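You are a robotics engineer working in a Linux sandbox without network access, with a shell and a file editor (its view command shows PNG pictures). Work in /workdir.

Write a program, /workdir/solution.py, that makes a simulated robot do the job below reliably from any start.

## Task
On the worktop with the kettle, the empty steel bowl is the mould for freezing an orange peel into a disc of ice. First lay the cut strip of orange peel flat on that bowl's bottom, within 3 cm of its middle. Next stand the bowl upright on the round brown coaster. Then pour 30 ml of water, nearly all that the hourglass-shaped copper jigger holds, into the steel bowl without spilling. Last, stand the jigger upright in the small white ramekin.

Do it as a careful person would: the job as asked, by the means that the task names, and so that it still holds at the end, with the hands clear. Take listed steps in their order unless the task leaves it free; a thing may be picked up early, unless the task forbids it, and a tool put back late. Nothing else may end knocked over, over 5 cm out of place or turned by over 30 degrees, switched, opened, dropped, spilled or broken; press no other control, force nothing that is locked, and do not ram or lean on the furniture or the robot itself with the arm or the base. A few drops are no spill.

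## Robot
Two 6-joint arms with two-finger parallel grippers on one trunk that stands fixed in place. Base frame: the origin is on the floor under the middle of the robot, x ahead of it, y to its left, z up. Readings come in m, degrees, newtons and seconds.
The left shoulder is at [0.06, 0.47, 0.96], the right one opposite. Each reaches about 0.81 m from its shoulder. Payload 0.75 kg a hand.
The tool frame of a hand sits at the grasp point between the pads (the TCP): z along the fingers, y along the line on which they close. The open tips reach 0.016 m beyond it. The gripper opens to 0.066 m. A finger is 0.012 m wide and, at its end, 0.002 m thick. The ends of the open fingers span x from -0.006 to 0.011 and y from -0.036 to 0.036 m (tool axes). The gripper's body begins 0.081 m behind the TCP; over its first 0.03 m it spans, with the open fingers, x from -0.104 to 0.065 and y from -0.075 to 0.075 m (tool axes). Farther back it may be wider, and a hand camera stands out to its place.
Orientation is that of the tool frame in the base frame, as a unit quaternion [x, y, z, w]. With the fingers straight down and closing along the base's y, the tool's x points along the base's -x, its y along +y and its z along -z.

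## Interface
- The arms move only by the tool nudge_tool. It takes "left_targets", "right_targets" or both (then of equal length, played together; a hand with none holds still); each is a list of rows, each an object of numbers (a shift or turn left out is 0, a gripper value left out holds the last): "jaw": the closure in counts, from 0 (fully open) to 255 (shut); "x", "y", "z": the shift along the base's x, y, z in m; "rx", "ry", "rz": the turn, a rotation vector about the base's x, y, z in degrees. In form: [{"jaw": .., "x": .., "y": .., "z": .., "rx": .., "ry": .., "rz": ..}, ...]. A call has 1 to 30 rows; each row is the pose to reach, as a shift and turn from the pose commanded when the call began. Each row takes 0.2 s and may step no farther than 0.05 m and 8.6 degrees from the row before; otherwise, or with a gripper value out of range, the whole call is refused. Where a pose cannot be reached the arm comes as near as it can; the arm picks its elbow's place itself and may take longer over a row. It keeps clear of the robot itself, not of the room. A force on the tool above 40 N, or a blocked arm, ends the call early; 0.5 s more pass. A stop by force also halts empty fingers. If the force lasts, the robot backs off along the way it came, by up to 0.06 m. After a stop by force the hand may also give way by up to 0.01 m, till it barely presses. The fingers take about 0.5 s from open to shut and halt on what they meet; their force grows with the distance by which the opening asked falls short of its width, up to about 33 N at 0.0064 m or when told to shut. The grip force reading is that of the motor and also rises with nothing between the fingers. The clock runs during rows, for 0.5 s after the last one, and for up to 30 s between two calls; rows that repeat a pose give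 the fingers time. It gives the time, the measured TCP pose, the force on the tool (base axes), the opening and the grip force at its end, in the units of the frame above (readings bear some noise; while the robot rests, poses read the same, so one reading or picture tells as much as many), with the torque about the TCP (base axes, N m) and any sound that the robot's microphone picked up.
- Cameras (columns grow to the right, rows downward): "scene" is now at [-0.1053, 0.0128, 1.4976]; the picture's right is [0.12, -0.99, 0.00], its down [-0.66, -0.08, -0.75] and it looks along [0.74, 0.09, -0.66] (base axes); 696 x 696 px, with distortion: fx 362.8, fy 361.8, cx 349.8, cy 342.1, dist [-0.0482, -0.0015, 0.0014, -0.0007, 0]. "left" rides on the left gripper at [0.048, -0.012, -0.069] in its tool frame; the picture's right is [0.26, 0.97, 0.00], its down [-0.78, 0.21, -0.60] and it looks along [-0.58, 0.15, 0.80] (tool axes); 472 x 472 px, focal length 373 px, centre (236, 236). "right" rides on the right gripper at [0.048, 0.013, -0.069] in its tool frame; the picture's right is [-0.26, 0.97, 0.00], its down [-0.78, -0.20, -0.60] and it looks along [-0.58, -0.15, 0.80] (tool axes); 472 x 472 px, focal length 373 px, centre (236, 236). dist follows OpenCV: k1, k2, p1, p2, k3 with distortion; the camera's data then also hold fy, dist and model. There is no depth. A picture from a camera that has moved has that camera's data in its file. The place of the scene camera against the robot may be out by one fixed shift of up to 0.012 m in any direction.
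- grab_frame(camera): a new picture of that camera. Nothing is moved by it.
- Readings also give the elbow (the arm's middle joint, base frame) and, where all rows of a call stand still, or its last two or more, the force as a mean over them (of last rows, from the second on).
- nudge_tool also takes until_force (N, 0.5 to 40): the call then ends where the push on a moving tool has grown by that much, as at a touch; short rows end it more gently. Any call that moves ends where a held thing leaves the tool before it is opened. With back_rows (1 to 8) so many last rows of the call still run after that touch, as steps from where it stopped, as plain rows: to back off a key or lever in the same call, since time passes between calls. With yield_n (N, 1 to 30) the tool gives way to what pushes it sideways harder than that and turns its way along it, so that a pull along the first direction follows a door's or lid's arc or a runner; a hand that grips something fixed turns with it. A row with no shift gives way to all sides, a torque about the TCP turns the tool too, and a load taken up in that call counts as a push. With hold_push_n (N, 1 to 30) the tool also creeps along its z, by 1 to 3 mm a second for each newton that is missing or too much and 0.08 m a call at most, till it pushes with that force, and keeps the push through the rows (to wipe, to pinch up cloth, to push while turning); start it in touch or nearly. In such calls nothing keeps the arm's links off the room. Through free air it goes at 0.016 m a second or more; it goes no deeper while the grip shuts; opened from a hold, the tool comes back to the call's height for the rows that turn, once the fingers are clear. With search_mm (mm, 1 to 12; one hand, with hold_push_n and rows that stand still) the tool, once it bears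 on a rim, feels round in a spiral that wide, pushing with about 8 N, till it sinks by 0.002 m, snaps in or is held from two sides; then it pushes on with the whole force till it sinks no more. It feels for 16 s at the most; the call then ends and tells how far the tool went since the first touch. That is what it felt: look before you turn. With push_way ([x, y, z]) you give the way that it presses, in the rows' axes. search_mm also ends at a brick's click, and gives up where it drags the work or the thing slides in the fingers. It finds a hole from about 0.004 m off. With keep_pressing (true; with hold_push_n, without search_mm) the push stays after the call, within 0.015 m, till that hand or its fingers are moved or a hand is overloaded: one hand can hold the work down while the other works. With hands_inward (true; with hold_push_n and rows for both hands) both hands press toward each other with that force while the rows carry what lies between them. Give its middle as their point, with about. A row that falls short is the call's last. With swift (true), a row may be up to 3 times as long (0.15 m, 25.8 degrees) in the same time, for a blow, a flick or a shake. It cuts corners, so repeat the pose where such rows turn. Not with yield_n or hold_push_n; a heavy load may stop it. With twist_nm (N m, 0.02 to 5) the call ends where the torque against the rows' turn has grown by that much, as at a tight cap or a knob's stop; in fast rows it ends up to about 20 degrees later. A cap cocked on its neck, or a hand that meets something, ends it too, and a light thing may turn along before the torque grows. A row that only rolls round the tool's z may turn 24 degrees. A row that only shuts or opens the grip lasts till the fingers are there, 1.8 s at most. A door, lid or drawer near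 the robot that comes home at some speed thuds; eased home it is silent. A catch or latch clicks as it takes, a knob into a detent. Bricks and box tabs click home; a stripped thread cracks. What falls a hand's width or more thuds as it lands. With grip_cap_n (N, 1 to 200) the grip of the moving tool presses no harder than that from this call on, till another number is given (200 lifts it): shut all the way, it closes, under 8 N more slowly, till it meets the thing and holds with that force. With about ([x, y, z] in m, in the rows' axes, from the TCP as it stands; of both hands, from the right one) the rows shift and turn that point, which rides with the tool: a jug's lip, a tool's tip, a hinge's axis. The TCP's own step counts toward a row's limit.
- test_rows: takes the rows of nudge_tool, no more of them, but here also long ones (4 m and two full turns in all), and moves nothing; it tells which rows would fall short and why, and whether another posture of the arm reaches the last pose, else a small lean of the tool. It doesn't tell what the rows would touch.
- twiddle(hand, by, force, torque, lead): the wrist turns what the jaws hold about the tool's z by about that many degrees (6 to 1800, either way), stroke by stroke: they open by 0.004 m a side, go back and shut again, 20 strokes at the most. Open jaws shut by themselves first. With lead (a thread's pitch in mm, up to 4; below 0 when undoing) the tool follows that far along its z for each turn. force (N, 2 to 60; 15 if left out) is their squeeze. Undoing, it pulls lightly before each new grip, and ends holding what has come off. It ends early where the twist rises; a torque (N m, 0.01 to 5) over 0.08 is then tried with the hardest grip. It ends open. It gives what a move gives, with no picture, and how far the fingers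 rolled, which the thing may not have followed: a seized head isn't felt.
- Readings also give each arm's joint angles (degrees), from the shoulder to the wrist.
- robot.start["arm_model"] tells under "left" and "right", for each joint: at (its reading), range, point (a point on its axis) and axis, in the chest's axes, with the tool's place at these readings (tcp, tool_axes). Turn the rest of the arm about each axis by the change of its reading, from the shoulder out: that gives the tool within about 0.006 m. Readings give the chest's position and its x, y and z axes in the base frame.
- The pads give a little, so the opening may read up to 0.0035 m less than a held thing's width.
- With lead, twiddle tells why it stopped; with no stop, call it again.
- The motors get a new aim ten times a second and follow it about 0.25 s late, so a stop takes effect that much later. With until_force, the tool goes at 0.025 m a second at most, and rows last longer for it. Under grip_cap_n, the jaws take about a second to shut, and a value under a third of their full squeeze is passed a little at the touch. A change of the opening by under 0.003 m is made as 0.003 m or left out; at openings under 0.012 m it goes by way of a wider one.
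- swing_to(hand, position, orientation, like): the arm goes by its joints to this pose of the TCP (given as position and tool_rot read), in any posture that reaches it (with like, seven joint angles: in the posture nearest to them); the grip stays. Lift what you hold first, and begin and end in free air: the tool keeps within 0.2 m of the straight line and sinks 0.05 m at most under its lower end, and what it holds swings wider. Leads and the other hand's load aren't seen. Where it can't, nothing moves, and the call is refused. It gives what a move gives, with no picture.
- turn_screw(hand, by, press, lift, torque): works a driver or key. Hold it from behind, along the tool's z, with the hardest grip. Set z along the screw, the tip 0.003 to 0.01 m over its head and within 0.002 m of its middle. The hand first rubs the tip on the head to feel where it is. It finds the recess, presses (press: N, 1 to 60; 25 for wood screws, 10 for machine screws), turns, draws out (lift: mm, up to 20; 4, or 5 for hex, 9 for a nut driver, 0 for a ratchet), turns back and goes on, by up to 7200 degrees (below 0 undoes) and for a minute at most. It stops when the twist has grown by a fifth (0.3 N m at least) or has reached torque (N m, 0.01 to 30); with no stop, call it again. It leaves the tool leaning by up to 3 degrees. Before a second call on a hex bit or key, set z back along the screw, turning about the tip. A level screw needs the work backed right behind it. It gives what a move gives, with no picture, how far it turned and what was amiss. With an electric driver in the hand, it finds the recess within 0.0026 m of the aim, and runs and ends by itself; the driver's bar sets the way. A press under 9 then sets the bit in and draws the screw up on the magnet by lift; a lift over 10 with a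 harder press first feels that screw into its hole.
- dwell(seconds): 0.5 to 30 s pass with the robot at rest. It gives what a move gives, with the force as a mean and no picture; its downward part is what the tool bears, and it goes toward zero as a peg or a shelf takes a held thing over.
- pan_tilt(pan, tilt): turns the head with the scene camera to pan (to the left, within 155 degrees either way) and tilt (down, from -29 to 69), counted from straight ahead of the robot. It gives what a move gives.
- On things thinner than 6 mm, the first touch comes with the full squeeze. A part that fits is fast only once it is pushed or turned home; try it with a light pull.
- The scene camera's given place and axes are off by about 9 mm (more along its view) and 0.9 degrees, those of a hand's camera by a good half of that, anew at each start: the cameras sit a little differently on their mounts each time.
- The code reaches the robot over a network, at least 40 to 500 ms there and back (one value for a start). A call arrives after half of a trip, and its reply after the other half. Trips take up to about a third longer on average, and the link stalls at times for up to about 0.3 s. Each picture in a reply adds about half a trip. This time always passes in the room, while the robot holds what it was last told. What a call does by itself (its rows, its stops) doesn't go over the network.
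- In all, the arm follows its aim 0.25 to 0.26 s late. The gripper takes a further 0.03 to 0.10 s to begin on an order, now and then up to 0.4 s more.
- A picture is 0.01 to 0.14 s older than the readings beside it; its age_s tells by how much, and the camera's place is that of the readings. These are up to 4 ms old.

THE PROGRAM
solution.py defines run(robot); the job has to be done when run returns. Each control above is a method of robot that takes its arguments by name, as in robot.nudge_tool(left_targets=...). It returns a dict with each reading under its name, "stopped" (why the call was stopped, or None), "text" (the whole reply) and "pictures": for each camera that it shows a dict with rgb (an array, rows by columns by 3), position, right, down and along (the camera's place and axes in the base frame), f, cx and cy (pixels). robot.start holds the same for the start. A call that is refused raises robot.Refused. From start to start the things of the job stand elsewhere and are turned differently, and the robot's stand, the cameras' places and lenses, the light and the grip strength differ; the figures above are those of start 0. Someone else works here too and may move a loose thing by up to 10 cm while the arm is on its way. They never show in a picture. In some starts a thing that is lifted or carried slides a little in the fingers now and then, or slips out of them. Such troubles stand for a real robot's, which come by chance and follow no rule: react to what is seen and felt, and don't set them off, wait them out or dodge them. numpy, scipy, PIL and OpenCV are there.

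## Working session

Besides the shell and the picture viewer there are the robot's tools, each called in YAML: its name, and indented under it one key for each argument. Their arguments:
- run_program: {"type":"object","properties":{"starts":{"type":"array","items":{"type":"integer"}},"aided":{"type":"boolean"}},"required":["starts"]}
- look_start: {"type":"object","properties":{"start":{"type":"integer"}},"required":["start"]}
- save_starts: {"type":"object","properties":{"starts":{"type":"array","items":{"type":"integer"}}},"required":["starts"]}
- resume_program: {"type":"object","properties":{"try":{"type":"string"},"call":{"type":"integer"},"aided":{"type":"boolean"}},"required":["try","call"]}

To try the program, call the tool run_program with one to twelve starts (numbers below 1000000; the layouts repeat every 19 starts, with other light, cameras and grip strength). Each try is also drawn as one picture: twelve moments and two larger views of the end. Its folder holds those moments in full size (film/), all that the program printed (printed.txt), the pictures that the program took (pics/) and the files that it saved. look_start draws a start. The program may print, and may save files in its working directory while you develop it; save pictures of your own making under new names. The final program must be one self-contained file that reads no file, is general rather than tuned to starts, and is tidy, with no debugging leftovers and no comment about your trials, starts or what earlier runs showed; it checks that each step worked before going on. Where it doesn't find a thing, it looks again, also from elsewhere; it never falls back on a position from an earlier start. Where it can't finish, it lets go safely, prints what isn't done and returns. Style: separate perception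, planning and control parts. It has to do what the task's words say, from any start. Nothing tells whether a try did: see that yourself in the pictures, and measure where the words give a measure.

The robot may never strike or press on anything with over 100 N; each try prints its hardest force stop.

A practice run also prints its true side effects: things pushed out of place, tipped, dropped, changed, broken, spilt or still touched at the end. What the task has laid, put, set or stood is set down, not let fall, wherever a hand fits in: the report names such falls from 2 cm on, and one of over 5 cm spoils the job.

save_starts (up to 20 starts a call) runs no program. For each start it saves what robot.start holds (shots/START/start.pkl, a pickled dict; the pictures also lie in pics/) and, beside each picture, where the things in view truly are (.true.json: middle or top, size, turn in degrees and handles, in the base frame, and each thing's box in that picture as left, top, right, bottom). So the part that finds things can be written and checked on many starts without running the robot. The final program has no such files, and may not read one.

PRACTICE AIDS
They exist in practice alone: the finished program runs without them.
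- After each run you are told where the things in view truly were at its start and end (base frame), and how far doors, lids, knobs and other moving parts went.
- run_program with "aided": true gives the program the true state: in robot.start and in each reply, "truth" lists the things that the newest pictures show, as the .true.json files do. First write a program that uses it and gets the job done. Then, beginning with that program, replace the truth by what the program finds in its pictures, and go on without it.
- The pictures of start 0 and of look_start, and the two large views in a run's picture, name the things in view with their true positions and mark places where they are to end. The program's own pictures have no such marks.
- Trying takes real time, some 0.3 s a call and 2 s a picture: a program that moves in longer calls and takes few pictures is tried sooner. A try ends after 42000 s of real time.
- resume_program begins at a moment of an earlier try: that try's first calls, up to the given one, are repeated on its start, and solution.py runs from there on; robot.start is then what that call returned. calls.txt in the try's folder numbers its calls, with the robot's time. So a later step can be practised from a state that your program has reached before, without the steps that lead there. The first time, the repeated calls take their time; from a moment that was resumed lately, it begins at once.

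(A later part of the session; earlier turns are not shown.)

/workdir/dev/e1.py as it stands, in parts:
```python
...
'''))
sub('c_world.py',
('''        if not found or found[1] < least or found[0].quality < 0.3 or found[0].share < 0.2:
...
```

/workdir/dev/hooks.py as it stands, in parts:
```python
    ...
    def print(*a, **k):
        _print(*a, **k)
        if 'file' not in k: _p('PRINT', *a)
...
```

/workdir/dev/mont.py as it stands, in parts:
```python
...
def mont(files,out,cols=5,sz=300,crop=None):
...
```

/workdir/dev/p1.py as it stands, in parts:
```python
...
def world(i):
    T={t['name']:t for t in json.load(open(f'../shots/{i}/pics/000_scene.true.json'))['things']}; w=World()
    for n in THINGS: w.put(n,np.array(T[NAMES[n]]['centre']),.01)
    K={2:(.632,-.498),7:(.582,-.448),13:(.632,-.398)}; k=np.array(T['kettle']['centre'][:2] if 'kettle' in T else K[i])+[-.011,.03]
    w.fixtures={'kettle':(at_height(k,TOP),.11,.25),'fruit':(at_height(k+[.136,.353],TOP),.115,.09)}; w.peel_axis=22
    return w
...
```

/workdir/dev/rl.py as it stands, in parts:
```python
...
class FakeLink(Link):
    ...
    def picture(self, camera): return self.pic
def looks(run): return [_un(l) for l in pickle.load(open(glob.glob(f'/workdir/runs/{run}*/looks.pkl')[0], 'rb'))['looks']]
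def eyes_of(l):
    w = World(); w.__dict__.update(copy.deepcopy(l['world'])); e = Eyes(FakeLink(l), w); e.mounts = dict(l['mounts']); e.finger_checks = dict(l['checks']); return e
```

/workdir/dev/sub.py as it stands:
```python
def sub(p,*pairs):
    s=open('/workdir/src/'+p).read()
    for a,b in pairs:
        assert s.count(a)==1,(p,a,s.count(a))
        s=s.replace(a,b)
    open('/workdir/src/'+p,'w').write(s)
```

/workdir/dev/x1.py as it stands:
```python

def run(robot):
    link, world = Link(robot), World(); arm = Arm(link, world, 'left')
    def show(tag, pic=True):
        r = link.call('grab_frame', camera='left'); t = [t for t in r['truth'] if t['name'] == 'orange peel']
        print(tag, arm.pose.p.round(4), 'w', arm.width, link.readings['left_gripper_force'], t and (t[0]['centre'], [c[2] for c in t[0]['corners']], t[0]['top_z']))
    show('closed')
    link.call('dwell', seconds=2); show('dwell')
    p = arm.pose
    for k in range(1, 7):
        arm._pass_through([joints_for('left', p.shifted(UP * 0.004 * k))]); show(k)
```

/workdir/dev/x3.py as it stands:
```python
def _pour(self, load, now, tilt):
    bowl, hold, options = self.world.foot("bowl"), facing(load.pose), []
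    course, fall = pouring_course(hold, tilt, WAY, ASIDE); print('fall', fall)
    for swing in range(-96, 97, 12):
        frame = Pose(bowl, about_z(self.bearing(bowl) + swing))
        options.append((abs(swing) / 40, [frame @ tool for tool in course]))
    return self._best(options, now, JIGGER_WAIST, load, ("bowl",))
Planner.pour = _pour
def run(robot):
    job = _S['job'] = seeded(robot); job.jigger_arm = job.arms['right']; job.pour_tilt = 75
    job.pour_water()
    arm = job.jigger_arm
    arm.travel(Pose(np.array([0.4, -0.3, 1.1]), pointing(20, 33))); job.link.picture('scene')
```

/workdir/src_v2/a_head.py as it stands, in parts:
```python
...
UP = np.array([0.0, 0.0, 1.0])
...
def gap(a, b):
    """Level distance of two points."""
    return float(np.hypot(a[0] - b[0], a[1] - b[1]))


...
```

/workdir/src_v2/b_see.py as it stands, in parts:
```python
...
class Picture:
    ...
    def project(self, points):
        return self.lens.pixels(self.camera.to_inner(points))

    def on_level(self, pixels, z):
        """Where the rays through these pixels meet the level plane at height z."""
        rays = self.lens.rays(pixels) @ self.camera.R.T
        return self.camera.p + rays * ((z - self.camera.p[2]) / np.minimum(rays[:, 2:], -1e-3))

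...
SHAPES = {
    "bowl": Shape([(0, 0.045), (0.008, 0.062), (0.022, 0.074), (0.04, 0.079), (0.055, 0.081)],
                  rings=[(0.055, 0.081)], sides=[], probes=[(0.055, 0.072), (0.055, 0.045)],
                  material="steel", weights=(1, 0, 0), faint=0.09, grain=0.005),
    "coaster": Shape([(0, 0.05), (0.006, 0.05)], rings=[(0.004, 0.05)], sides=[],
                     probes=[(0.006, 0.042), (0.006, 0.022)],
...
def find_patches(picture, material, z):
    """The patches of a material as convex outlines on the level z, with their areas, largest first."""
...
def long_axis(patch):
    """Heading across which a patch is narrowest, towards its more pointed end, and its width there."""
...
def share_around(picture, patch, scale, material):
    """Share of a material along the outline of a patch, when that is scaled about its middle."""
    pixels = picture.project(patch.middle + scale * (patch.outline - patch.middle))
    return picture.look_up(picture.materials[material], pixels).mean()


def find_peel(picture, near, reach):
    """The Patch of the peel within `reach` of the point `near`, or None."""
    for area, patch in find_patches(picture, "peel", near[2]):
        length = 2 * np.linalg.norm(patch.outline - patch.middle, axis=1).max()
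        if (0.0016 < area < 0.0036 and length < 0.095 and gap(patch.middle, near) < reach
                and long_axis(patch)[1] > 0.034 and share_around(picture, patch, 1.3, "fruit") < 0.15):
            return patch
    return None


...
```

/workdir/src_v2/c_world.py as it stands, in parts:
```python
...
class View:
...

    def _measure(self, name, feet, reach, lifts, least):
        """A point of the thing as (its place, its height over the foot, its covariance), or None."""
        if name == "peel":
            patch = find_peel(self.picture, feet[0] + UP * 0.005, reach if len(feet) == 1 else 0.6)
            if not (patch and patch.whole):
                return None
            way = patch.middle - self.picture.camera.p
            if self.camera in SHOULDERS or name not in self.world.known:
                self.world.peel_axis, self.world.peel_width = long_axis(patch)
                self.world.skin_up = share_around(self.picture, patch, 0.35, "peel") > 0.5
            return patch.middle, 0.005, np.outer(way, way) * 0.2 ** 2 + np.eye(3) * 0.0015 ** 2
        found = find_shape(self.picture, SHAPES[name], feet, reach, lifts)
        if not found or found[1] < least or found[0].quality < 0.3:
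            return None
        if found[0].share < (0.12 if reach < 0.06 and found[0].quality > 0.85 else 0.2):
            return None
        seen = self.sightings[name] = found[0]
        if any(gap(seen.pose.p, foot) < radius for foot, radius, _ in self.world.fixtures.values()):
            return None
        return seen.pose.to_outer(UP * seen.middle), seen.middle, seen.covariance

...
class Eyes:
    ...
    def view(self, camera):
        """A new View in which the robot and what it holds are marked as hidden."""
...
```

```bash
cd /workdir && cat build.sh; cat dev/hooks.py; cat dev/x12.py; cat dev/rl.py; cat dev/t21.py; ls runs/047_start612; cat runs/047_start612/printed.txt; ls runs/047_start612/pics | head -100
```

```text
#!/bin/bash
cd /workdir
cat src/[a-f]_*.py > solution.py
[ "$1" = dev ] && cat dev/hooks.py >> solution.py
python3 -c "compile(open('solution.py').read(),'s','exec')"


# ---------------- development hooks ----------------
import pickle, copy, time as _time, traceback
_N = {'bowl': 'steel cube bowl', 'coaster': 'coaster', 'ramekin': 'ramekin', 'jigger': 'tall copper jigger', 'peel': 'orange peel'}
_S = dict(truth={}, calls=0, looks=[], moves=[], job=None)
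_LOG = open('dev.txt', 'w')
def _p(*a):
    print('[%d %.0fs]' % (_S['calls'], _S['job'].link.readings['time']), *a, file=_LOG); _LOG.flush()
def _mm(v): return '(' + ' '.join('%.0f' % x for x in np.asarray(v) * 1000) + ')'
def _f1(v): return '(' + ' '.join('%.1f' % x for x in v) + ')'
_call = Link.call
def _call2(self, control, **kw):
    _S['calls'] += 1
    r = _call(self, control, **kw)
    for t in r.get('truth', []): _S['truth'][t['name']] = dict(t, at=_S['calls'])
    if r.get('stopped') or any('reach' in k or 'sound' in k or 'heard' in k for k in r): _p('!!!', r['text'][:300].replace('\n', ' | '))
    if control == 'grab_frame': _S['pic'] = r['pictures'][kw['camera']]
    if control == 'nudge_tool':
        a = _S['job'].arms['left' if 'left_targets' in kw else 'right']
        _S['moves'].append((_S['calls'], a.side, a.aim.copy(), a.lead.copy(), joints_for(a.side, self.pose(a.side)), r[a.side + '_ft_force'], r[a.side + '_width']))
    return r
Link.call = _call2
_find = find_shape
def find_shape(picture, shape, feet, reach, lifts=(0.0,)):
    r = _find(picture, shape, feet, reach, lifts)
    _S.setdefault('finds', []).append('%s%s%s' % ([k for k in SHAPES if SHAPES[k] is shape][0][0], 'W' if reach > 0.06 else '', ':%.2f/%.2f/%.2f' % (r[1], r[0].quality, r[0].share) if r else ':-'))
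    return r
_put = World.put
def _put2(self, name, place, spread):
    _p('   put', name, np.round(place, 3), 'was', self.foot(name).round(3) if name in self.known else None); _put(self, name, place, spread)
World.put = _put2
_look = Eyes.look
def _look2(self, camera, *wanted):
    _S['finds'] = []; w = self.world
    pre = dict(world=copy.deepcopy(w.__dict__), mounts=dict(self.mounts), checks=dict(self.finger_checks), readings={k: v for k, v in self.link.readings.items() if k not in ('pictures', 'text')})
    before = {s: tool_pose(s, self.true_joints(s)) for s in SHOULDERS}
    v, seen = _look(self, camera, *wanted)
    _S['looks'].append(dict(pre, call=_S['calls'], camera=camera, wanted=wanted, pic=_S['pic'], truth=dict(_S['truth'])))
    s = ' '.join(n[0] + _mm((w.foot(n) - _S['truth'][_N[n]]['centre'])[:2]) if _N[n] in _S['truth'] else n[0] for n in THINGS if n in seen)
    if camera != 'scene':
        now = tool_pose(camera, self.true_joints(camera))
        s += ' | d' + _mm(now.p - before[camera].p) + _f1(rotvec(now.R @ before[camera].R.T)) + ' je' + _f1(w.joint_errors(camera))
    for side, load in w.loads.items():
        if load:
            P = tool_pose(side, self.true_joints(side)) @ load.pose; t = _S['truth'].get(_N[load.name])
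            mid = P.to_outer(UP * (SHAPES[load.name].height / 2 if load.name != 'peel' else 0.004))
            s += ' | held tilt %.1f' % angle_between(P.R[:, 2], UP) + (' true %s err %s' % (t.get('tilt'), _mm(mid - t['centre'])) if t and t['at'] == _S['calls'] else '')
    _p('look', camera, wanted, s, '|', ' '.join(_S['finds']))
    return v, seen
Eyes.look = _look2
def _wrap(cls, name, after=None):
    f = getattr(cls, name)
    def g(self, *a, **k):
        if after is None: _p('>>', name)
        r = f(self, *a, **k)
        if after: after(self, r, *a, **k)
        return r
    setattr(cls, name, g)
for _n in ('survey', 'lay_peel', 'pick_peel', 'stand_bowl', 'pick_bowl', 'pour_water', 'pick_jigger', 'stand_jigger', 'recover', 'put_back', 'find', 'let_go'): _wrap(Job, _n)
_wrap(Arm, 'glide', lambda s, r, goal, *a, **k: _p('   glide', s.side, goal.p.round(3), 'err', _mm(s.pose.p - goal.p), '%.1f' % s.pose.apart(goal)[1]))
_wrap(Arm, 'travel', lambda s, r, goal, *a, **k: _p('   travel', s.side, goal.p.round(3), 'err', _mm(s.pose.p - goal.p), 'q', s.joints.round()))
_wrap(Arm, 'lower', lambda s, r, goal, *a, **k: _p('   lower', r, 'err', _mm(s.pose.p - goal.p)))
_wrap(Arm, 'set_jaws', lambda s, r, *a, **k: _p('   jaws', a, s.width, s.link.readings[s.side + '_gripper_force']))
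_wrap(Job, 'measure_water', lambda s, r, *a: (_p('WATER', r), print('water', r)))
_wh = water_height
def water_height(*a):
    r = _wh(*a); _p('   water height', r); return r
_print = print
def run(robot):
    job = _S['job'] = Job(robot)
    global print
    def print(*a, **k):
        _print(*a, **k)
        if 'file' not in k: _p('PRINT', *a)
    try: job.run()
    except Exception: _print(traceback.format_exc()[-1500:])
    _print('calls', _S['calls'], 'time', job.link.readings['time'], 'water', job.water)
    pickle.dump(dict(looks=[{k: _plain(v) for k, v in l.items()} for l in _S['looks']], moves=_S['moves']), open('looks.pkl', 'wb'))
def _plain(v):
    if isinstance(v, Pose): return ('Pose', v.p, v.R)
    if isinstance(v, Load): return ('Load', v.name, _plain(v.pose))
    if isinstance(v, dict): return {k: _plain(x) for k, x in v.items()}
    return v

_pw, _sj = Job.pour_water, Job.stand_jigger
_shots = []
_wrap(Arm, 'sweep', lambda s, r, poses, *a, **k: _p('   sweep', s.side, poses[-1].p.round(3), 'err', _mm(s.pose.p - poses[-1].p), s.link.readings[s.side + '_ft_force']))
_wrap(Arm, 'dash', lambda s, r, goal, *a, **k: _p('   dash', s.side, goal.p.round(3), 'err', _mm(s.pose.p - goal.p)))
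_tt = Job.tilt_through
def _tt2(job, arm, stations, pace, stride):
    t = job.link.readings['time']; r = _tt(job, arm, stations, pace, stride)
    _p('tilt_through', pace, 'took %.1f' % (job.link.readings['time'] - t), 'tilt %.1f' % arm.load_tilt)
    if pace == POUR_PACE:
        _S['t0'] = job.link.readings['time']; b = job.world.foot('bowl')
        lips = [s.to_outer(Shape.circle(JIGGER.height, JIGGER.radius, 36)) for s in stations]
        _p('LIPS', ' '.join(_mm(l[l[:, 2].argmin()] - b) for l in lips), 'heading %.0f' % heading(stations[-1].R[:, 2]), 'peel', _mm(job.world.foot('peel') - b), job.world.peel_axis)
    return r
Job.tilt_through = _tt2
def _sj2(job):
    _sj(job); _print('ending took %.1f' % (job.link.readings['time'] - _S['t0']))
Job.stand_jigger = _sj2
_wrap(Job, 'roll_peel'); _wrap(Job, 'turn_peel')
_wrap(Planner, 'peel_pick_aslant', lambda s, r, *a: r and _p('   aslant cost %.1f pointed end %s lean %.0f' % (r.cost, 'up' if r.poses[1].R[:, 2] @ level(s.world.peel_axis) < 0 else 'down', angle_between(r.poses[1].R[:, 2], -UP))))
from lib import *
exec(open('/workdir/dev/seed.py').read())
import copy
class FakeLink(Link):
    def __init__(self, l): self.readings, self.pic = l['readings'], l['pic']
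    def picture(self, camera): return self.pic
def looks(run): return [_un(l) for l in pickle.load(open(glob.glob(f'/workdir/runs/{run}*/looks.pkl')[0], 'rb'))['looks']]
def eyes_of(l):
    w = World(); w.__dict__.update(copy.deepcopy(l['world'])); e = Eyes(FakeLink(l), w); e.mounts = dict(l['mounts']); e.finger_checks = dict(l['checks']); return e
from rl import *
for run in [f.split('/')[2] for f in sorted(glob.glob('../runs/046*/looks.pkl'))]:
    out=run[-3:]
    for l in looks(run):
        t=l['truth'].get('orange peel'); e=eyes_of(l)
        if 'peel' not in e.world.known or 'peel' not in l['wanted'] or l['camera']!='left': continue
        v=e.view(l['camera']); p=find_peel(v.picture,e.world.foot('peel')+UP*0.005,0.125)
        if not p: out+=' [%d none]'%l['call']; continue
        a,w=long_axis(p); al=(p.outline-p.middle)@level(a)
        out+=' %s%.0f/%.0f/%.1f/%.1f'%('' if p.whole else '~',a,w*1000,1000*(al.max()+al.min()),share_around(v.picture,p,0.35,'peel'))
    print(out)
calls.txt
dev.txt
film
film.png
looks.pkl
pics
printed.txt
solution.py
Trouble: there is no reachable and clear pose to take the peel
Trouble: there is no reachable and clear pose to take the peel
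Trouble: there is no reachable and clear pose to take the peel
Trouble: there is no reachable and clear pose to take the peel
Trouble: there is no reachable and clear pose to take the peel
Trouble: there is no reachable and clear pose to take the peel
Trouble: there is no reachable and clear pose to take the peel
Trouble: there is no reachable and clear pose to take the peel
Not done: pour the water, stand the jigger in the ramekin (there is no reachable and clear pose to take the peel).
calls 457 time 639.6 water None
000_left.json
000_left.png
000_right.json
000_right.png
000_scene.json
000_scene.png
002_scene.json
002_scene.png
003_left.json
003_left.png
006_right.json
006_right.png
009_scene.json
009_scene.png
010_scene.json
010_scene.png
015_left.json
015_left.png
019_left.json
019_left.png
024_scene.json
024_scene.png
025_left.json
025_left.png
027_left.json
027_left.png
038_left.json
038_left.png
041_left.json
041_left.png
048_scene.json
048_scene.png
049_left.json
049_left.png
073_left.json
073_left.png
074_left.json
074_left.png
077_left.json
077_left.png
082_scene.json
082_scene.png
083_left.json
083_left.png
085_left.json
085_left.png
099_left.json
099_left.png
102_left.json
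102_left.png
108_scene.json
108_scene.png
109_left.json
109_left.png
110_left.json
110_left.png
115_scene.json
115_scene.png
123_left.json
123_left.png
124_scene.json
124_scene.png
127_scene.json
127_scene.png
128_left.json
128_left.png
130_left.json
130_left.png
138_scene.json
138_scene.png
145_scene.json
145_scene.png
161_left.json
161_left.png
166_left.json
166_left.png
169_scene.json
169_scene.png
170_left.json
170_left.png
171_scene.json
171_scene.png
174_scene.json
174_scene.png
179_left.json
179_left.png
183_scene.json
183_scene.png
188_left.json
188_left.png
189_scene.json
189_scene.png
193_scene.json
193_scene.png
198_left.json
198_left.png
202_scene.json
202_scene.png
206_left.json
206_left.png
```

```bash
cd /workdir && grep -n "" runs/047_start612/dev.txt | sed -n 75,150p | cut -c1-220; echo; grep -n "PRINT\|>> \|put peel" runs/047_start610/dev.txt | cut -c1-160 | head -50
```

```text
75:[106 128s] look scene ('bowl',) p b c j r | j:0.55/0.89/1.00 c:0.64/0.99/0.76 r:0.42/0.81/1.00 b:0.50/0.91/0.74
76:[106 128s] >> pick_bowl
77:[107 130s]    jaws (0.04,) 0.0394 0.1
78:[108 132s]    travel left [0.397 0.391 1.012] err (1 0 4) q [-13.  -6. 105.   0.  74. -90.]
79:[109 132s] look scene ('bowl',) p b c j r | j:0.55/0.89/1.00 c:0.65/0.99/0.76 r:0.42/0.82/1.00 b:0.48/0.90/0.62
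80:[110 132s] look left ('bowl',) b | d(-1 1 -0)(0.1 0.4 0.4) je(0.0 0.0 -0.2 -0.5 -1.5 -1.4) | b:0.42/1.00/0.19
81:[111 134s]    glide left [0.399 0.391 0.993] err (-1 -1 2) 0.7
82:[112 134s] look left ('bowl',) b | d(-0 -0 -0)(0.0 0.1 -0.0) je(0.0 0.0 -0.2 -0.6 -1.4 -1.3) | b:0.36/1.00/0.20
83:[114 137s]    glide left [0.403 0.39  0.957] err (-0 -1 -1) 0.3
84:[115 140s]    jaws (0, 7) 0.0036 4.2
85:[116 142s]    jaws (0,) 0.0036 4.2
86:[118 144s]    glide left [0.402 0.391 0.983] err (0 -1 -0) 0.5
87:[119 144s] look scene ('coaster',) c j r | held tilt 6.3 | j:0.55/0.89/1.00 c:0.65/0.99/0.76 r:0.42/0.82/1.00
88:[124 153s]    travel left [0.462 0.08  0.982] err (1 -1 -4) q [-42.  36.  53.  -6.  80. -58.]
89:[125 153s] look scene ('coaster',) j r | held tilt 1.1 | j:0.55/0.95/0.78 cW:- r:0.37/0.81/0.76
90:[127 155s]    glide left [0.46  0.087 0.967] err (-1 0 -1) 0.6
91:[136 163s]    lower True err (-0 1 7)
92:[136 163s] >> let_go
93:[136 163s]    put bowl [0.472 0.009 0.923] was None
94:[137 166s]    jaws (0.025,) 0.0252 0.0
95:[139 168s]    glide left [0.456 0.1   1.012] err (0 0 1) 0.3
96:[140 168s] look left ('bowl',) b | d(0 -0 1)(-0.2 -0.0 0.3) je(0.0 -0.0 -0.2 -0.7 -1.8 -1.3) | b:0.31/0.93/0.13
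97:[141 170s]    jaws (0.066,) 0.0656 0.0
98:[143 174s]    travel left [0.393 0.071 1.058] err (0 0 0) q [-50.  26.  55.   0.  88.  -2.]
99:[144 174s]    put peel [0.482 0.013 0.915] was None
100:[144 174s] look left ('bowl', 'peel') p b j r | d(0 -1 0)(-0.1 -0.1 0.3) je(-0.1 -0.0 -0.2 -0.6 -1.9 -1.5) | j:0.30/0.71/0.39 b:0.39/0.76/0.72 r:0.42/0.83/0.69
101:[146 180s]    travel left [0.28  0.498 1.16 ] err (-1 1 2) q [  8. -24.  94.  -1. 108.   8.]
102:[147 180s]    put peel [0.595 0.002 0.924] was [0.476 0.016 0.919]
103:[147 180s] look scene ('bowl', 'coaster') p b j r | j:0.53/0.91/1.00 b:0.50/0.85/0.88 cW:- r:0.37/0.78/0.98
104:[147 180s] >> pour_water
105:[147 180s] >> lay_peel
106:[148 180s] look left ('peel',)  | d(0 1 0)(0.1 -0.0 0.4) je(-0.1 -0.0 -0.2 -0.4 -1.8 -1.6) | 
107:[148 180s] >> find
108:[149 180s] look scene ('peel',) b j r | j:0.53/0.90/1.00 b:0.50/0.85/0.88 r:0.37/0.78/0.98
109:[150 181s]    travel left [0.28  0.498 1.16 ] err (-1 2 0) q [  8. -24.  94.   0. 108.   7.]
110:[151 182s]    travel right [ 0.28  -0.498  1.16 ] err (2 -0 -3) q [ -8. -23.  95.   1. 107.  -8.]
111:[152 182s] look scene ('peel',) b j r | j:0.54/0.91/1.00 b:0.50/0.85/0.88 r:0.37/0.78/0.98
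112:[153 184s]    jaws (0.066,) 0.0656 0.0
113:[156 190s]    travel left [0.465 0.09  1.05 ] err (0 -0 -0) q [-44.  23.  63.   1.  69.  -3.]
114:[157 190s] look left ('peel',) b | d(-1 -0 -1)(-0.0 0.2 0.1) je(-0.1 0.0 -0.2 -0.6 -1.7 -1.5) | b:0.30/0.73/0.41
115:[159 195s]    travel left [0.28  0.498 1.16 ] err (-2 3 4) q [  8. -24.  93.  -0. 109.   8.]
116:[160 195s]    put peel [0.606 0.002 0.915] was None
117:[160 195s] look scene ('peel',) p b j r | j:0.54/0.91/1.00 b:0.50/0.85/0.88 r:0.36/0.78/0.97
118:[161 197s]    jaws (0.066,) 0.0656 0.0
119:[164 203s]    travel left [0.491 0.074 1.027] err (-1 -1 -2) q [-43.  30.  56.   1.  69.  -2.]
120:[165 203s] look left ('peel',) b | d(0 -0 -0)(0.0 -0.2 -0.1) je(-0.1 0.0 -0.2 -0.5 -2.0 -1.3) | b:0.37/0.89/0.36
121:[165 203s] >> find
122:[166 203s] look scene ('peel',) b j r | j:0.54/0.91/1.00 b:0.49/0.88/0.76 r:0.36/0.78/0.97
123:[168 209s]    travel left [0.28  0.498 1.16 ] err (-2 4 4) q [  9. -24.  94.  -0. 108.   8.]
124:[169 210s]    travel right [ 0.28  -0.498  1.16 ] err (-0 1 1) q [ -7. -24.  94.   0. 108.  -7.]
125:[170 210s] look scene ('peel',) b j r | j:0.53/0.90/1.00 b:0.49/0.85/0.88 r:0.37/0.78/0.97
126:[171 211s]    jaws (0.066,) 0.0656 0.1
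127:[174 217s]    travel left [0.466 0.089 1.05 ] err (-0 0 -1) q [-44.  23.  63.   1.  69.  -3.]
128:[175 217s] look left ('peel',) b | d(-1 -0 -1)(0.0 0.2 0.2) je(-0.1 0.1 -0.2 -0.6 -1.7 -1.5) | b:0.31/0.79/0.41
129:[177 222s]    travel left [0.28  0.498 1.16 ] err (-1 3 3) q [  8. -24.  94.  -0. 108.   8.]
130:[178 222s]    put peel [0.606 0.002 0.915] was None
131:[178 222s] look scene ('peel',) p b j r | j:0.54/0.91/1.00 b:0.50/0.85/0.88 r:0.37/0.78/0.97
132:[179 224s]    jaws (0.066,) 0.0656 0.0
133:[181 230s]    travel left [0.491 0.073 1.027] err (-2 -2 -5) q [-43.  30.  57.   1.  67.  -2.]
134:[182 230s] look left ('peel',) b | d(-0 -1 -0)(-0.0 0.1 -0.0) je(-0.1 0.1 -0.2 -0.6 -1.9 -1.4) | b:0.34/0.75/0.37
135:[182 230s] >> pick_peel
136:[183 231s]    jaws (0.066,) 0.0656 0.0
137:[183 231s] PRINT Trouble: there is no reachable and clear pose to take the peel
138:[183 231s] >> recover
139:[183 231s] >> pour_water
140:[183 231s] >> lay_peel
141:[184 231s] look left ('peel',) b | d(0 0 0)(-0.0 0.0 0.2) je(-0.1 0.1 -0.2 -0.6 -1.8 -1.6) | b:0.33/0.78/0.37
142:[184 231s] >> find
143:[185 231s] look scene ('peel',) b j r | j:0.54/0.91/1.00 b:0.49/0.88/0.75 r:0.36/0.78/0.97
144:[187 237s]    travel left [0.28  0.498 1.16 ] err (-2 3 4) q [  9. -24.  94.  -1. 108.   8.]
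145:[188 238s]    travel right [ 0.28  -0.498  1.16 ] err (0 -0 -2) q [ -7. -24.  95.   0. 108.  -7.]
146:[189 238s] look scene ('peel',) b j r | j:0.54/0.91/1.00 b:0.49/0.85/0.88 r:0.37/0.78/0.97
147:[190 240s]    jaws (0.066,) 0.0656 0.0
148:[193 246s]    travel left [0.466 0.089 1.05 ] err (0 1 1) q [-43.  23.  63.   1.  69.  -3.]
149:[194 246s] look left ('peel',) b | d(-0 -0 -1)(0.1 0.1 0.0) je(-0.1 0.1 -0.2 -0.6 -1.8 -1.4) | b:0.30/0.74/0.40
150:[196 251s]    travel left [0.28  0.498 1.16 ] err (-1 3 5) q [  8. -24.  93.  -0. 108.   8.]

1:[0 0s] >> survey
8:[9 10s]    put peel [0.386 0.025 0.915] was None
14:[9 10s] >> turn_peel
21:[16 24s] >> pick_peel
34:[38 54s] >> roll_peel
39:[56 81s]    put peel [0.39  0.09  0.926] was None
45:[63 95s] >> find
50:[67 99s] >> lay_peel
55:[70 101s] >> pick_peel
73:[113 160s] >> let_go
74:[113 160s]    put peel [0.651 0.183 0.914] was None
78:[117 166s] PRINT Trouble: the peel does not lie in the middle of the bowl
79:[117 166s] >> recover
83:[122 175s] >> lay_peel
86:[123 175s] >> stand_bowl
87:[123 175s] >> find
89:[124 175s] >> pick_bowl
105:[152 216s] >> let_go
112:[160 229s]    put peel [ 0.457 -0.02   0.915] was None
116:[163 235s] >> pour_water
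117:[163 235s] >> stand_bowl
118:[163 235s] >> find
120:[164 235s] >> pick_jigger
121:[164 235s] >> find
140:[180 258s] PRINT water 36.98714688426204
163:[214 312s] >> stand_jigger
167:[216 316s] >> let_go
171:[218 319s] PRINT Done.
```

```bash
cd /workdir && cat dev/mont.py; cat dev/lib.py | head -40; cat dev/seed.py; cat dev/sub.py
```

```text
import sys,glob
from PIL import Image, ImageDraw
def mont(files,out,cols=5,sz=300,crop=None):
    rows=(len(files)+cols-1)//cols
    im=Image.new('RGB',(cols*sz,rows*sz))
    for i,f in enumerate(files):
        a=Image.open(f).convert('RGB') if isinstance(f,str) else Image.fromarray(f)
        if crop: a=a.crop(crop)
        a=a.resize((sz,sz),Image.LANCZOS)
        if isinstance(f,str): ImageDraw.Draw(a).text((3,3),f.split('/')[-1][:-4],fill=(0,255,0))
        im.paste(a,((i%cols)*sz,(i//cols)*sz))
    im.save(out)
if __name__=='__main__':
    mont(sys.argv[3:],'/workdir/pics/v.png',int(sys.argv[1]),int(sys.argv[2]))
import sys, os, pickle, glob, json, time
for _f in sorted(glob.glob('/workdir/src/[a-f]_*.py')): exec(compile(open(_f).read(), _f, 'exec'))
from mont import mont
NAMES = {'bowl': 'steel cube bowl', 'coaster': 'coaster', 'ramekin': 'ramekin', 'jigger': 'tall copper jigger', 'peel': 'orange peel'}
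def load(run): return pickle.load(open(f'/workdir/runs/{run}/log.pkl', 'rb'))['log']
def read_pose(r, k): return Pose(np.array(r[k + '_position']), Rotation.from_quat(r[k + '_tool_rot']).as_matrix())
def draw(im, pic, shape, pose, col=(0, 255, 0), z=1):
    pts, _ = shape.outline(pose.to_inner(pic.camera.p), 0.1 * shape.radius)
    for u in pic.project(pose.to_outer(pts)):
        if np.abs(u).max() < 5000: cv2.circle(im, tuple((((u + .5) * z - .5) * 16).astype(int)), 14, col, -1, cv2.LINE_AA, 4)
import pickle
def _un(v):
    if isinstance(v, tuple) and v and isinstance(v[0], str) and v[0] == 'Pose': return Pose(v[1], v[2])
    if isinstance(v, tuple) and v and isinstance(v[0], str) and v[0] == 'Load': return Load(v[1], _un(v[2]))
    if isinstance(v, dict): return {k: _un(x) for k, x in v.items()}
    return v
def sub(p,*pairs):
    s=open('/workdir/src/'+p).read()
    for a,b in pairs:
        assert s.count(a)==1,(p,a,s.count(a))
        s=s.replace(a,b)
    open('/workdir/src/'+p,'w').write(s)
```

```bash
cd /workdir/dev && cat > t30.py <<'E'
from rl import *
L={l['call']:l for l in looks('047_start612')}
ims=[]
for c in (147,160):
    l=L[c]; e=eyes_of(l); v=e.view('scene'); pic=v.picture
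    u=pic.project(np.array([0.52,0.01,0.93])).astype(int)
    im=pic.rgb.copy()
    m=(pic.materials['peel']>0.5)
    im2=im.copy(); im2[m]=(255,0,255)
    for a in (im,im2): ims.append(a[u[1]-70:u[1]+70,u[0]-70:u[0]+70])
    for area,p in find_patches(pic,'peel',0.915)[:6]: print(c,round(area,4),p.middle.round(3),p.whole,long_axis(p))
ims=ims[:2]+[L[144]['pic']['rgb'],L[165]['pic']['rgb']]
mont(ims,'../pics/v.png',2,500)
E
python3 t30.py; sed -n 55,86p ../runs/047_start610/dev.txt | cut -c1-200
```

```text
147 0.0104 [ 0.764 -0.042  0.915] True (np.float64(-54.0), np.float64(0.08170008456674827))
147 0.0026 [0.606 0.002 0.915] True (np.float64(84.0), np.float64(0.0362236850734734))
147 0.0019 [0.489 0.017 0.915] True (np.float64(152.0), np.float64(0.0429502961681148))
147 0.0004 [0.191 0.131 0.915] True (np.float64(230.0), np.float64(0.01997219618135008))
147 0.0002 [ 0.167 -0.145  0.915] True (np.float64(268.0), np.float64(0.011902425786260384))
160 0.0104 [ 0.763 -0.042  0.915] True (np.float64(126.0), np.float64(0.0816823714399274))
160 0.0027 [0.606 0.002 0.915] True (np.float64(262.0), np.float64(0.037511015527962877))
160 0.0019 [0.488 0.017 0.915] True (np.float64(154.0), np.float64(0.04283437225626621))
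160 0.0004 [0.191 0.131 0.915] True (np.float64(230.0), np.float64(0.02026587160592773))
160 0.0002 [ 0.167 -0.145  0.915] True (np.float64(264.0), np.float64(0.011604265645612039))
[70 101s] >> pick_peel
[71 103s]    jaws (0.066,) 0.0658 0.1
[74 111s]    travel left [0.374 0.075 0.992] err (-0 1 -0) q [-40.  32.  61. -30.  92. -81.]
[75 111s] look scene ('peel',) p c j r | j:0.59/0.93/1.00 c:0.69/0.99/1.00 r:0.36/0.75/1.00
[76 111s] look left ('peel',) p | d(-1 -0 1)(-0.2 0.3 -0.2) je(0.2 -0.1 -0.1 -1.8 -1.1 -2.0) | 
[77 114s]    glide left [0.374 0.075 0.972] err (1 0 0) 0.6
[78 114s] look left ('peel',) p | d(-0 -0 0)(-0.0 0.0 0.0) je(0.2 -0.1 -0.1 -1.8 -1.1 -2.1) | 
[80 117s]    glide left [0.374 0.075 0.939] err (0 -1 -1) 0.2
[87 124s]    lower True err (0 -0 -1)
[88 128s]    jaws (np.float64(0.033806664128726197), 7) 0.0338 0.9
[91 131s]    glide left [0.374 0.075 0.951] err (1 -2 1) 0.5
[97 144s]    travel left [0.645 0.189 1.008] err (-1 -0 -0) q [ -24.   46.   33.   -6.   72. -168.]
[98 144s] look scene ('bowl',) b c j r | held tilt 0.8 | j:0.60/0.94/1.00 c:0.69/0.99/1.00 r:0.36/0.74/1.00 b:0.60/0.98/0.64
[99 144s] look left ('bowl',) b | d(2 2 -2)(0.4 -0.2 0.1) je(0.3 0.1 -0.2 -1.2 -1.3 -1.9) | held tilt 0.7 | b:0.41/0.96/0.24
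[105 151s]    glide left [0.644 0.187 1.008] err (-2 1 1) 0.8
[108 155s]    glide left [0.644 0.187 0.944] err (-1 -0 1) 0.6
[109 155s] look scene ('bowl',) b c j r | held tilt 0.6 | j:0.60/0.94/1.00 c:0.69/0.99/1.00 r:0.35/0.74/1.00 b:0.51/0.99/0.32
[113 160s]    lower False err (-1 0 -3)
[113 160s] >> let_go
[113 160s]    put peel [0.651 0.183 0.914] was None
[114 163s]    jaws (0.066,) 0.066 0.0
[116 166s]    glide left [0.613 0.209 0.995] err (-0 1 2) 0.4
[117 166s] look left ('peel',) p | d(0 -0 0)(-0.0 -0.1 0.0) je(0.3 0.0 -0.3 -1.4 -1.3 -1.9) | b:0.30/0.90/0.21
[117 166s] PRINT Trouble: the peel does not lie in the middle of the bowl
[117 166s] >> recover
[118 169s]    jaws (0.078,) 0.066 0.0
[119 170s]    glide left [0.613 0.21  1.007] err (0 -0 -2) 0.2
[122 175s]    glide left [0.587 0.228 1.061] err (0 -1 -2) 0.2
[122 175s] >> lay_peel
[123 175s]    put bowl [0.644 0.185 0.965] was [0.658 0.179 0.91 ]
[123 175s] look left ('peel',) p b | d(0 0 -0)(-0.0 0.1 0.4) je(0.3 0.0 -0.2 -1.3 -1.3 -2.3) | b:0.49/0.78/0.55
[123 175s] >> stand_bowl
```

View /workdir/pics/v.png

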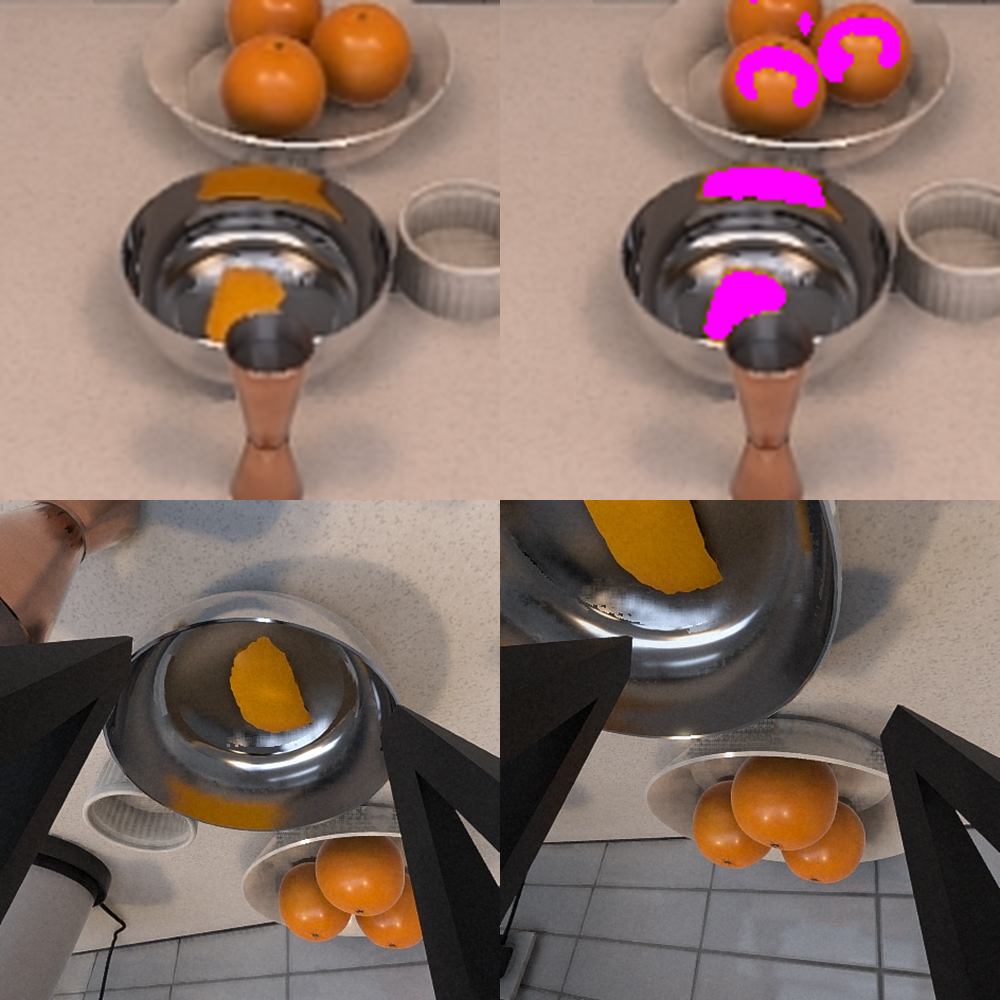

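```bash
cd /workdir/dev && python3 - <<'E'
from sub import sub
sub('b_see.py',('''def find_peel(picture, near, reach):
    """The Patch of the peel within `reach` of the point `near`, or None."""
''','''def peel_patches(picture, near, reach):
    """The Patches within `reach` of the point `near` that look like the peel."""
'''),('''share_around(picture, patch, 1.3, "fruit") < 0.15):
            return patch
    return None
''','''share_around(picture, patch, 1.3, "fruit") < 0.15):
            yield patch
'''))
sub('c_world.py',('''    def _measure(self, name, feet, reach, lifts, least):
''','''    def _behind_bowl(self, point):
        """Whether the bowl covers a point of the worktop; what seems to lie there is a mirror image in its wall."""
        bowl, foot = SHAPES["bowl"], self.world.foot("bowl")
        if "bowl" not in self.world.known or gap(point, foot) < bowl.radius:
            return False
        pixel = self.picture.project(point)
        return any(gap(self.picture.on_level(pixel, foot[2] + height)[0], foot) < radius
                   for height, radius in zip(bowl.heights, bowl.radii))

    def _measure(self, name, feet, reach, lifts, least):
'''),('''            patch = find_peel(self.picture, feet[0] + UP * 0.005, reach if len(feet) == 1 else 0.6)
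''','''            patches = peel_patches(self.picture, feet[0] + UP * 0.005, reach if len(feet) == 1 else 0.6)
            patch = next((patch for patch in patches if not self._behind_bowl(patch.middle)), None)
'''))
E
cat > t31.py <<'E'
from rl import *
import sys
for run in sorted(glob.glob('../runs/047*/looks.pkl')):
    run=run.split('/')[2]; out=run[-3:]
    for l in looks(run):
        e=eyes_of(l)
        if 'bowl' not in e.world.known: continue
        if run.endswith('612') and l['call']>200: continue
        v=e.view(l['camera'])
        for p in peel_patches(v.picture,np.array([0.5,0,0.917]),0.6):
            g=v._behind_bowl(p.middle); d=gap(p.middle,e.world.foot('peel'))
            if g or (d>0.03 and 'peel' in e.world.known): out+=' [%d %s %s d%.0f]'%(l['call'],l['camera'][0],'GHOST' if g else 'off',d*1000)
    print(out,flush=True)
E
timeout 550 python3 t31.py; ls x*.py; grep -ln "remain\|left in\|rest" x*.py t*.py
```

```text
608 [13 l off d35] [168 s GHOST d135] [169 s GHOST d135] [187 s GHOST d137] [216 s GHOST d136]
609 [65 l off d31] [150 s GHOST d132] [152 s GHOST d133] [172 s GHOST d134]
610 [64 s off d34]
611 [151 s GHOST d132] [152 s GHOST d134] [153 s GHOST d134] [170 s GHOST d134] [197 s GHOST d136]
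612 [147 s GHOST d128] [149 s off d120] [152 s GHOST d3] [152 s off d120] [157 l off d120] [160 s GHOST d2] [165 l off d113] [166 s GHOST d6] [166 s off d121] [170 s GHOST d4] [170 s off d120] [175 l off d121] [178 s GHOST d3] [182 l off d113] [184 l off d114] [185 s GHOST d7] [185 s off d121] [189 s GHOST d3] [189 s off d120] [194 l off d120] [197 s GHOST d4]
613
614 [69 l off d53] [74 s off d52]
615 [161 s GHOST d134] [162 s GHOST d133]
616 [152 s GHOST d131] [153 s GHOST d131] [154 s GHOST d131] [161 r GHOST d176] [169 s GHOST d130] [198 s GHOST d131]
617
622 [68 l off d94] [238 s GHOST d123]
624 [13 l off d31]
x1.py
x10.py
x11.py
x12.py
x13.py
x14.py
x15.py
x2.py
x3.py
x4.py
x5.py
x6.py
x7.py
x8.py
x9.py
x6.py
x7.py
t11.py
```

```bash
cd /workdir/dev && head -50 x6.py; echo ------; cat t11.py | head -60; ls ../runs | tr '\n' ' ' | cut -c1-3000
```

```text
def _truth(job, name, camera='scene'):
    job.link.picture(camera); return _S['truth'][_N[name]]
def _flipped(t): return np.mean([c[2] for c in t['corners']]) < t['centre'][2] - 0.0003
def _flip(job):
    arm = job.arms['left']; home = job.world.foot('peel')
    for k in range(5):
        job.get_bearings(arm, 'peel', 'bowl', 'coaster')
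        if job.attempt(lambda: job.pick_peel(arm) if not arm.load else None): return
        opts = []
        for swing, roll, z, pitch in itertools.product(range(-90, 91, 10), (0, 180), (0.1, 0.12, 0.14), (-15, -5)):
            R = pointing(arm.planner.bearing(home) + swing, pitch) @ about_z(roll)
            opts.append((100 * z + pitch / 4, [Pose(at_height(home, TOP + z), R)]))
        plan = arm.planner._best(opts, arm.joints, 0.035, arm.load)
        _p('flip pose', plan.poses[0].p, plan.poses[0].R[:, 2], plan.poses[0].R[:, 0])
        arm.travel(arm.pose.shifted(UP * 0.12))
        load = arm.load; job.world.loads['left'] = None
        try: arm.travel(plan.poses[0])
        except Halted: arm.travel(plan.poses[0])
        job.link.picture('scene')
        arm.set_jaws(OPEN, gradually=True)
        job.world.put('peel', home, 0.03)
        job.rest(arm); job.find('peel'); t = _truth(job, 'peel'); _p('FLIP', k, t, _flipped(t))
        if _flipped(t): return
def run(robot):
    job = _S['job'] = Job(robot)
    job.attempt(job.survey)
    _flip(job)
    job.attempt(job.lay_peel)
    _p(_truth(job, 'peel'), _truth(job, 'bowl'))
------
from rl import *
from rl import _un
np.set_printoptions(suppress=True, precision=3, linewidth=200)
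for f in sorted(glob.glob('../runs/036_start3*')):
    L = [_un(l) for l in pickle.load(open(f + '/looks.pkl', 'rb'))['looks']]
    l = [l for l in L if any(x and x.name == 'jigger' for x in l['world']['loads'].values())][0]
    e = eyes_of(l); w = e.world; side = [s for s, x in w.loads.items() if x][0]; load = w.loads[side]; P = Planner(w, side); q = e.true_joints(side)
    goal = P.pour(load, q, 80).poses[0]; legs = P.route(q, goal, 0.023, load); b = w.foot('bowl')
    worst = 1
    for qq in np.vstack(legs):
        pts = tool_pose(side, qq).to_outer(load_points(load)) - b
        worst = min(worst, np.hypot(np.hypot(pts[:, 0], pts[:, 1]) - 0.081, pts[:, 2] - 0.055).min())
    M = pickle.load(open(f + '/looks.pkl', 'rb'))['moves']
    print(f[-3:], side, 'legs', [(tool_pose(side, leg[-1]) @ load.pose).p - b for leg in legs], 'nearest to rim %.3f' % worst, 'widths', sorted({m[6] for m in M if m[0] > l['call'] - 3 and m[1] == side and m[6] < 0.03}))
002_start0 003_start0 003_start12 003_start14 004_start12 005_start12 006_start12 006_start15 006_start18 006_start9 007_start12 008_start12 009_start12 010_start12 011_start12 012_start12 013_start12 014_start12 015_start12 016_start12 017_start12 018_start12 019_start12 020_start12 021_start12 022_start12 023_start12 024_start12 025_start12 026_start101 026_start115 026_start116 027_start115 028_start115 029_start190 029_start191 029_start193 029_start194 029_start195 029_start197 029_start198 029_start199 029_start200 029_start201 029_start203 029_start204 031_start31 031_start50 032_start107 032_start126 032_start145 032_start164 032_start183 032_start202 032_start221 032_start240 032_start31 032_start50 032_start69 032_start88 033_start0 033_start1 033_start2 033_start3 033_start4 033_start5 033_start6 033_start7 034_start107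 034_start126 034_start145 034_start164 034_start183 034_start202 034_start221 034_start240 034_start31 034_start50 034_start69 034_start88 035_start0 035_start1 035_start13 035_start14 035_start16 035_start2 035_start3 035_start4 035_start5 035_start6 035_start8 035_start9 036_start2 036_start383 036_start386 036_start387 036_start389 036_start390 036_start391 036_start392 036_start395 036_start397 036_start398 036_start8 037_start383 038_start400 038_start401 038_start402 038_start403 038_start404 038_start405 038_start406 038_start407 038_start408 038_start409 038_start410 038_start411 040_start107 040_start126 040_start145 040_start164 040_start183 040_start202 040_start221 040_start240 040_start31 040_start50 040_start69 040_start88 041_start259 041_start278 041_start297 041_start316 041_start335 041_start354 041_start373 041_start430 041_start449 041_start468 041_start487 041_start506 042_start449 043_start449 044_start107 044_start126 044_start145 044_start164 044_start183 044_start202 044_start221 044_start240 044_start31 044_start50 044_start69 044_start88 045_start107 045_start126 045_start145 045_start164 045_start183 045_start202 045_start221 045_start240 045_start31 045_start50 045_start69 045_start88 046_start570 046_start572 046_start573 046_start576 046_start577 046_start579 046_start582 046_start583 046_start584 046_start586 046_start587 046_start588 047_start608 047_start609 047_start610 047_start611 047_start612 047_start613 047_start614 047_start615 047_start616 047_start617 047_start622 047_start624 
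```

```bash
cd /workdir/dev && grep -n "jigger" x1.py x2.py x3.py x4.py x5.py x7.py x8.py x9.py x10.py x11.py | cut -c1-210 | head -40; ls; cat m12.py
```

```text
x3.py:10:    job = _S['job'] = seeded(robot); job.jigger_arm = job.arms['right']; job.pour_tilt = 75
x3.py:12:    arm = job.jigger_arm
x7.py:39:    job.attempt(lambda: job.pick_jigger(70) if not arm.load else None)
x7.py:56:        _p('snap', T.get('orange peel'), T.get('tall copper jigger', {}).get('tilt'))
x9.py:5:_pw, _sj = Job.pour_water, Job.stand_jigger
x9.py:25:    _pw(job); _snap(job, job.jigger_arm.side)
x9.py:27:    _sj(job); arm = job.jigger_arm; _p('END of job')
x9.py:29:Job.pour_water, Job.stand_jigger = _pw2, _sj2
x10.py:4:_pw, _sj = Job.pour_water, Job.stand_jigger
x10.py:20:Job.stand_jigger = _sj2
x11.py:4:    arm = job.jigger_arm = next(a for a in job.arms.values() if a.load); other = next(a for a in job.arms.values() if not a.load)
x11.py:20:        shots.append((job.link.readings['time'], p['rgb'], Q.project(np.array([b]))[0], Q.camera.to_inner(b)[2])); _p('snap', T.get('orange peel'), T.get('tall copper jigger', {}).get('tilt'))
D.pkl
base.py
col.py
crop.py
e1.py
e2.py
e3.py
e4.py
e5.py
fing.py
fit0.py
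g1.py
g2.py
g3.py
hooks.py
lib.py
m1.py
m10.py
m11.py
m12.py
m2.py
m9.py
mkseed.py
mkx.py
mock.py
mont.py
p1.py
par.py
plans.py
px.sh
r1.py
rl.py
s1.py
s143.py
s155.py
s383.py
s389.py
s57.py
seed.py
sub.py
t1.py
t10.py
t11.py
t12.py
t13.py
t14.py
t15.py
t16.py
t17.py
t2.py
t20.py
t21.py
t22.py
t3.py
t30.py
t31.py
t4.py
t5.py
t6.py
t7.py
t8.py
t9.py
v1.py
v10.py
v11.py
v12.py
v13.py
v2.py
v3.py
v4.py
v5.py
v6.py
v7.py
v8.py
v9.py
w1.py
wet.py
x1.py
x10.py
x11.py
x12.py
x13.py
x14.py
x15.py
x2.py
x3.py
x4.py
x5.py
x6.py
x7.py
x8.py
x9.py
import sys; sys.path.insert(0, '/workdir/dev')
from mock import *
for run in ('038_start401', '038_start402', '038_start404','038_start405','038_start406','038_start407'):
    G, Robot = load(run, lambda L: [l for l in L if any(x and x.name == 'jigger' for x in l['world']['loads'].values())][0])
    G['DEAD_BAND'] = np.zeros(6); r = Robot(); job = G['_S']['job'] = G['Job'](r)
    job.eyes.look = lambda *a: (None, set(G['THINGS']))
    try:
        job.pour_water(); job.stand_jigger()
    except Exception as e:
        import traceback; print(run, 'EXC', traceback.format_exc()[-600:])
    print(run, job.jigger_arm.side)
print(open('dev.txt').read())
G, Robot = load(run, lambda L: L[5])
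G['DEAD_BAND'] = np.zeros(6); r = Robot(); job = G['_S']['job'] = G['Job'](r)
job.eyes.look = lambda *a: (None, set(G['THINGS'])); job.holds = lambda *a: True
try: job.turn_peel()
except Exception as e:
    import traceback; print(run, 'EXC', traceback.format_exc()[-600:])
print(open('dev.txt').read())
```

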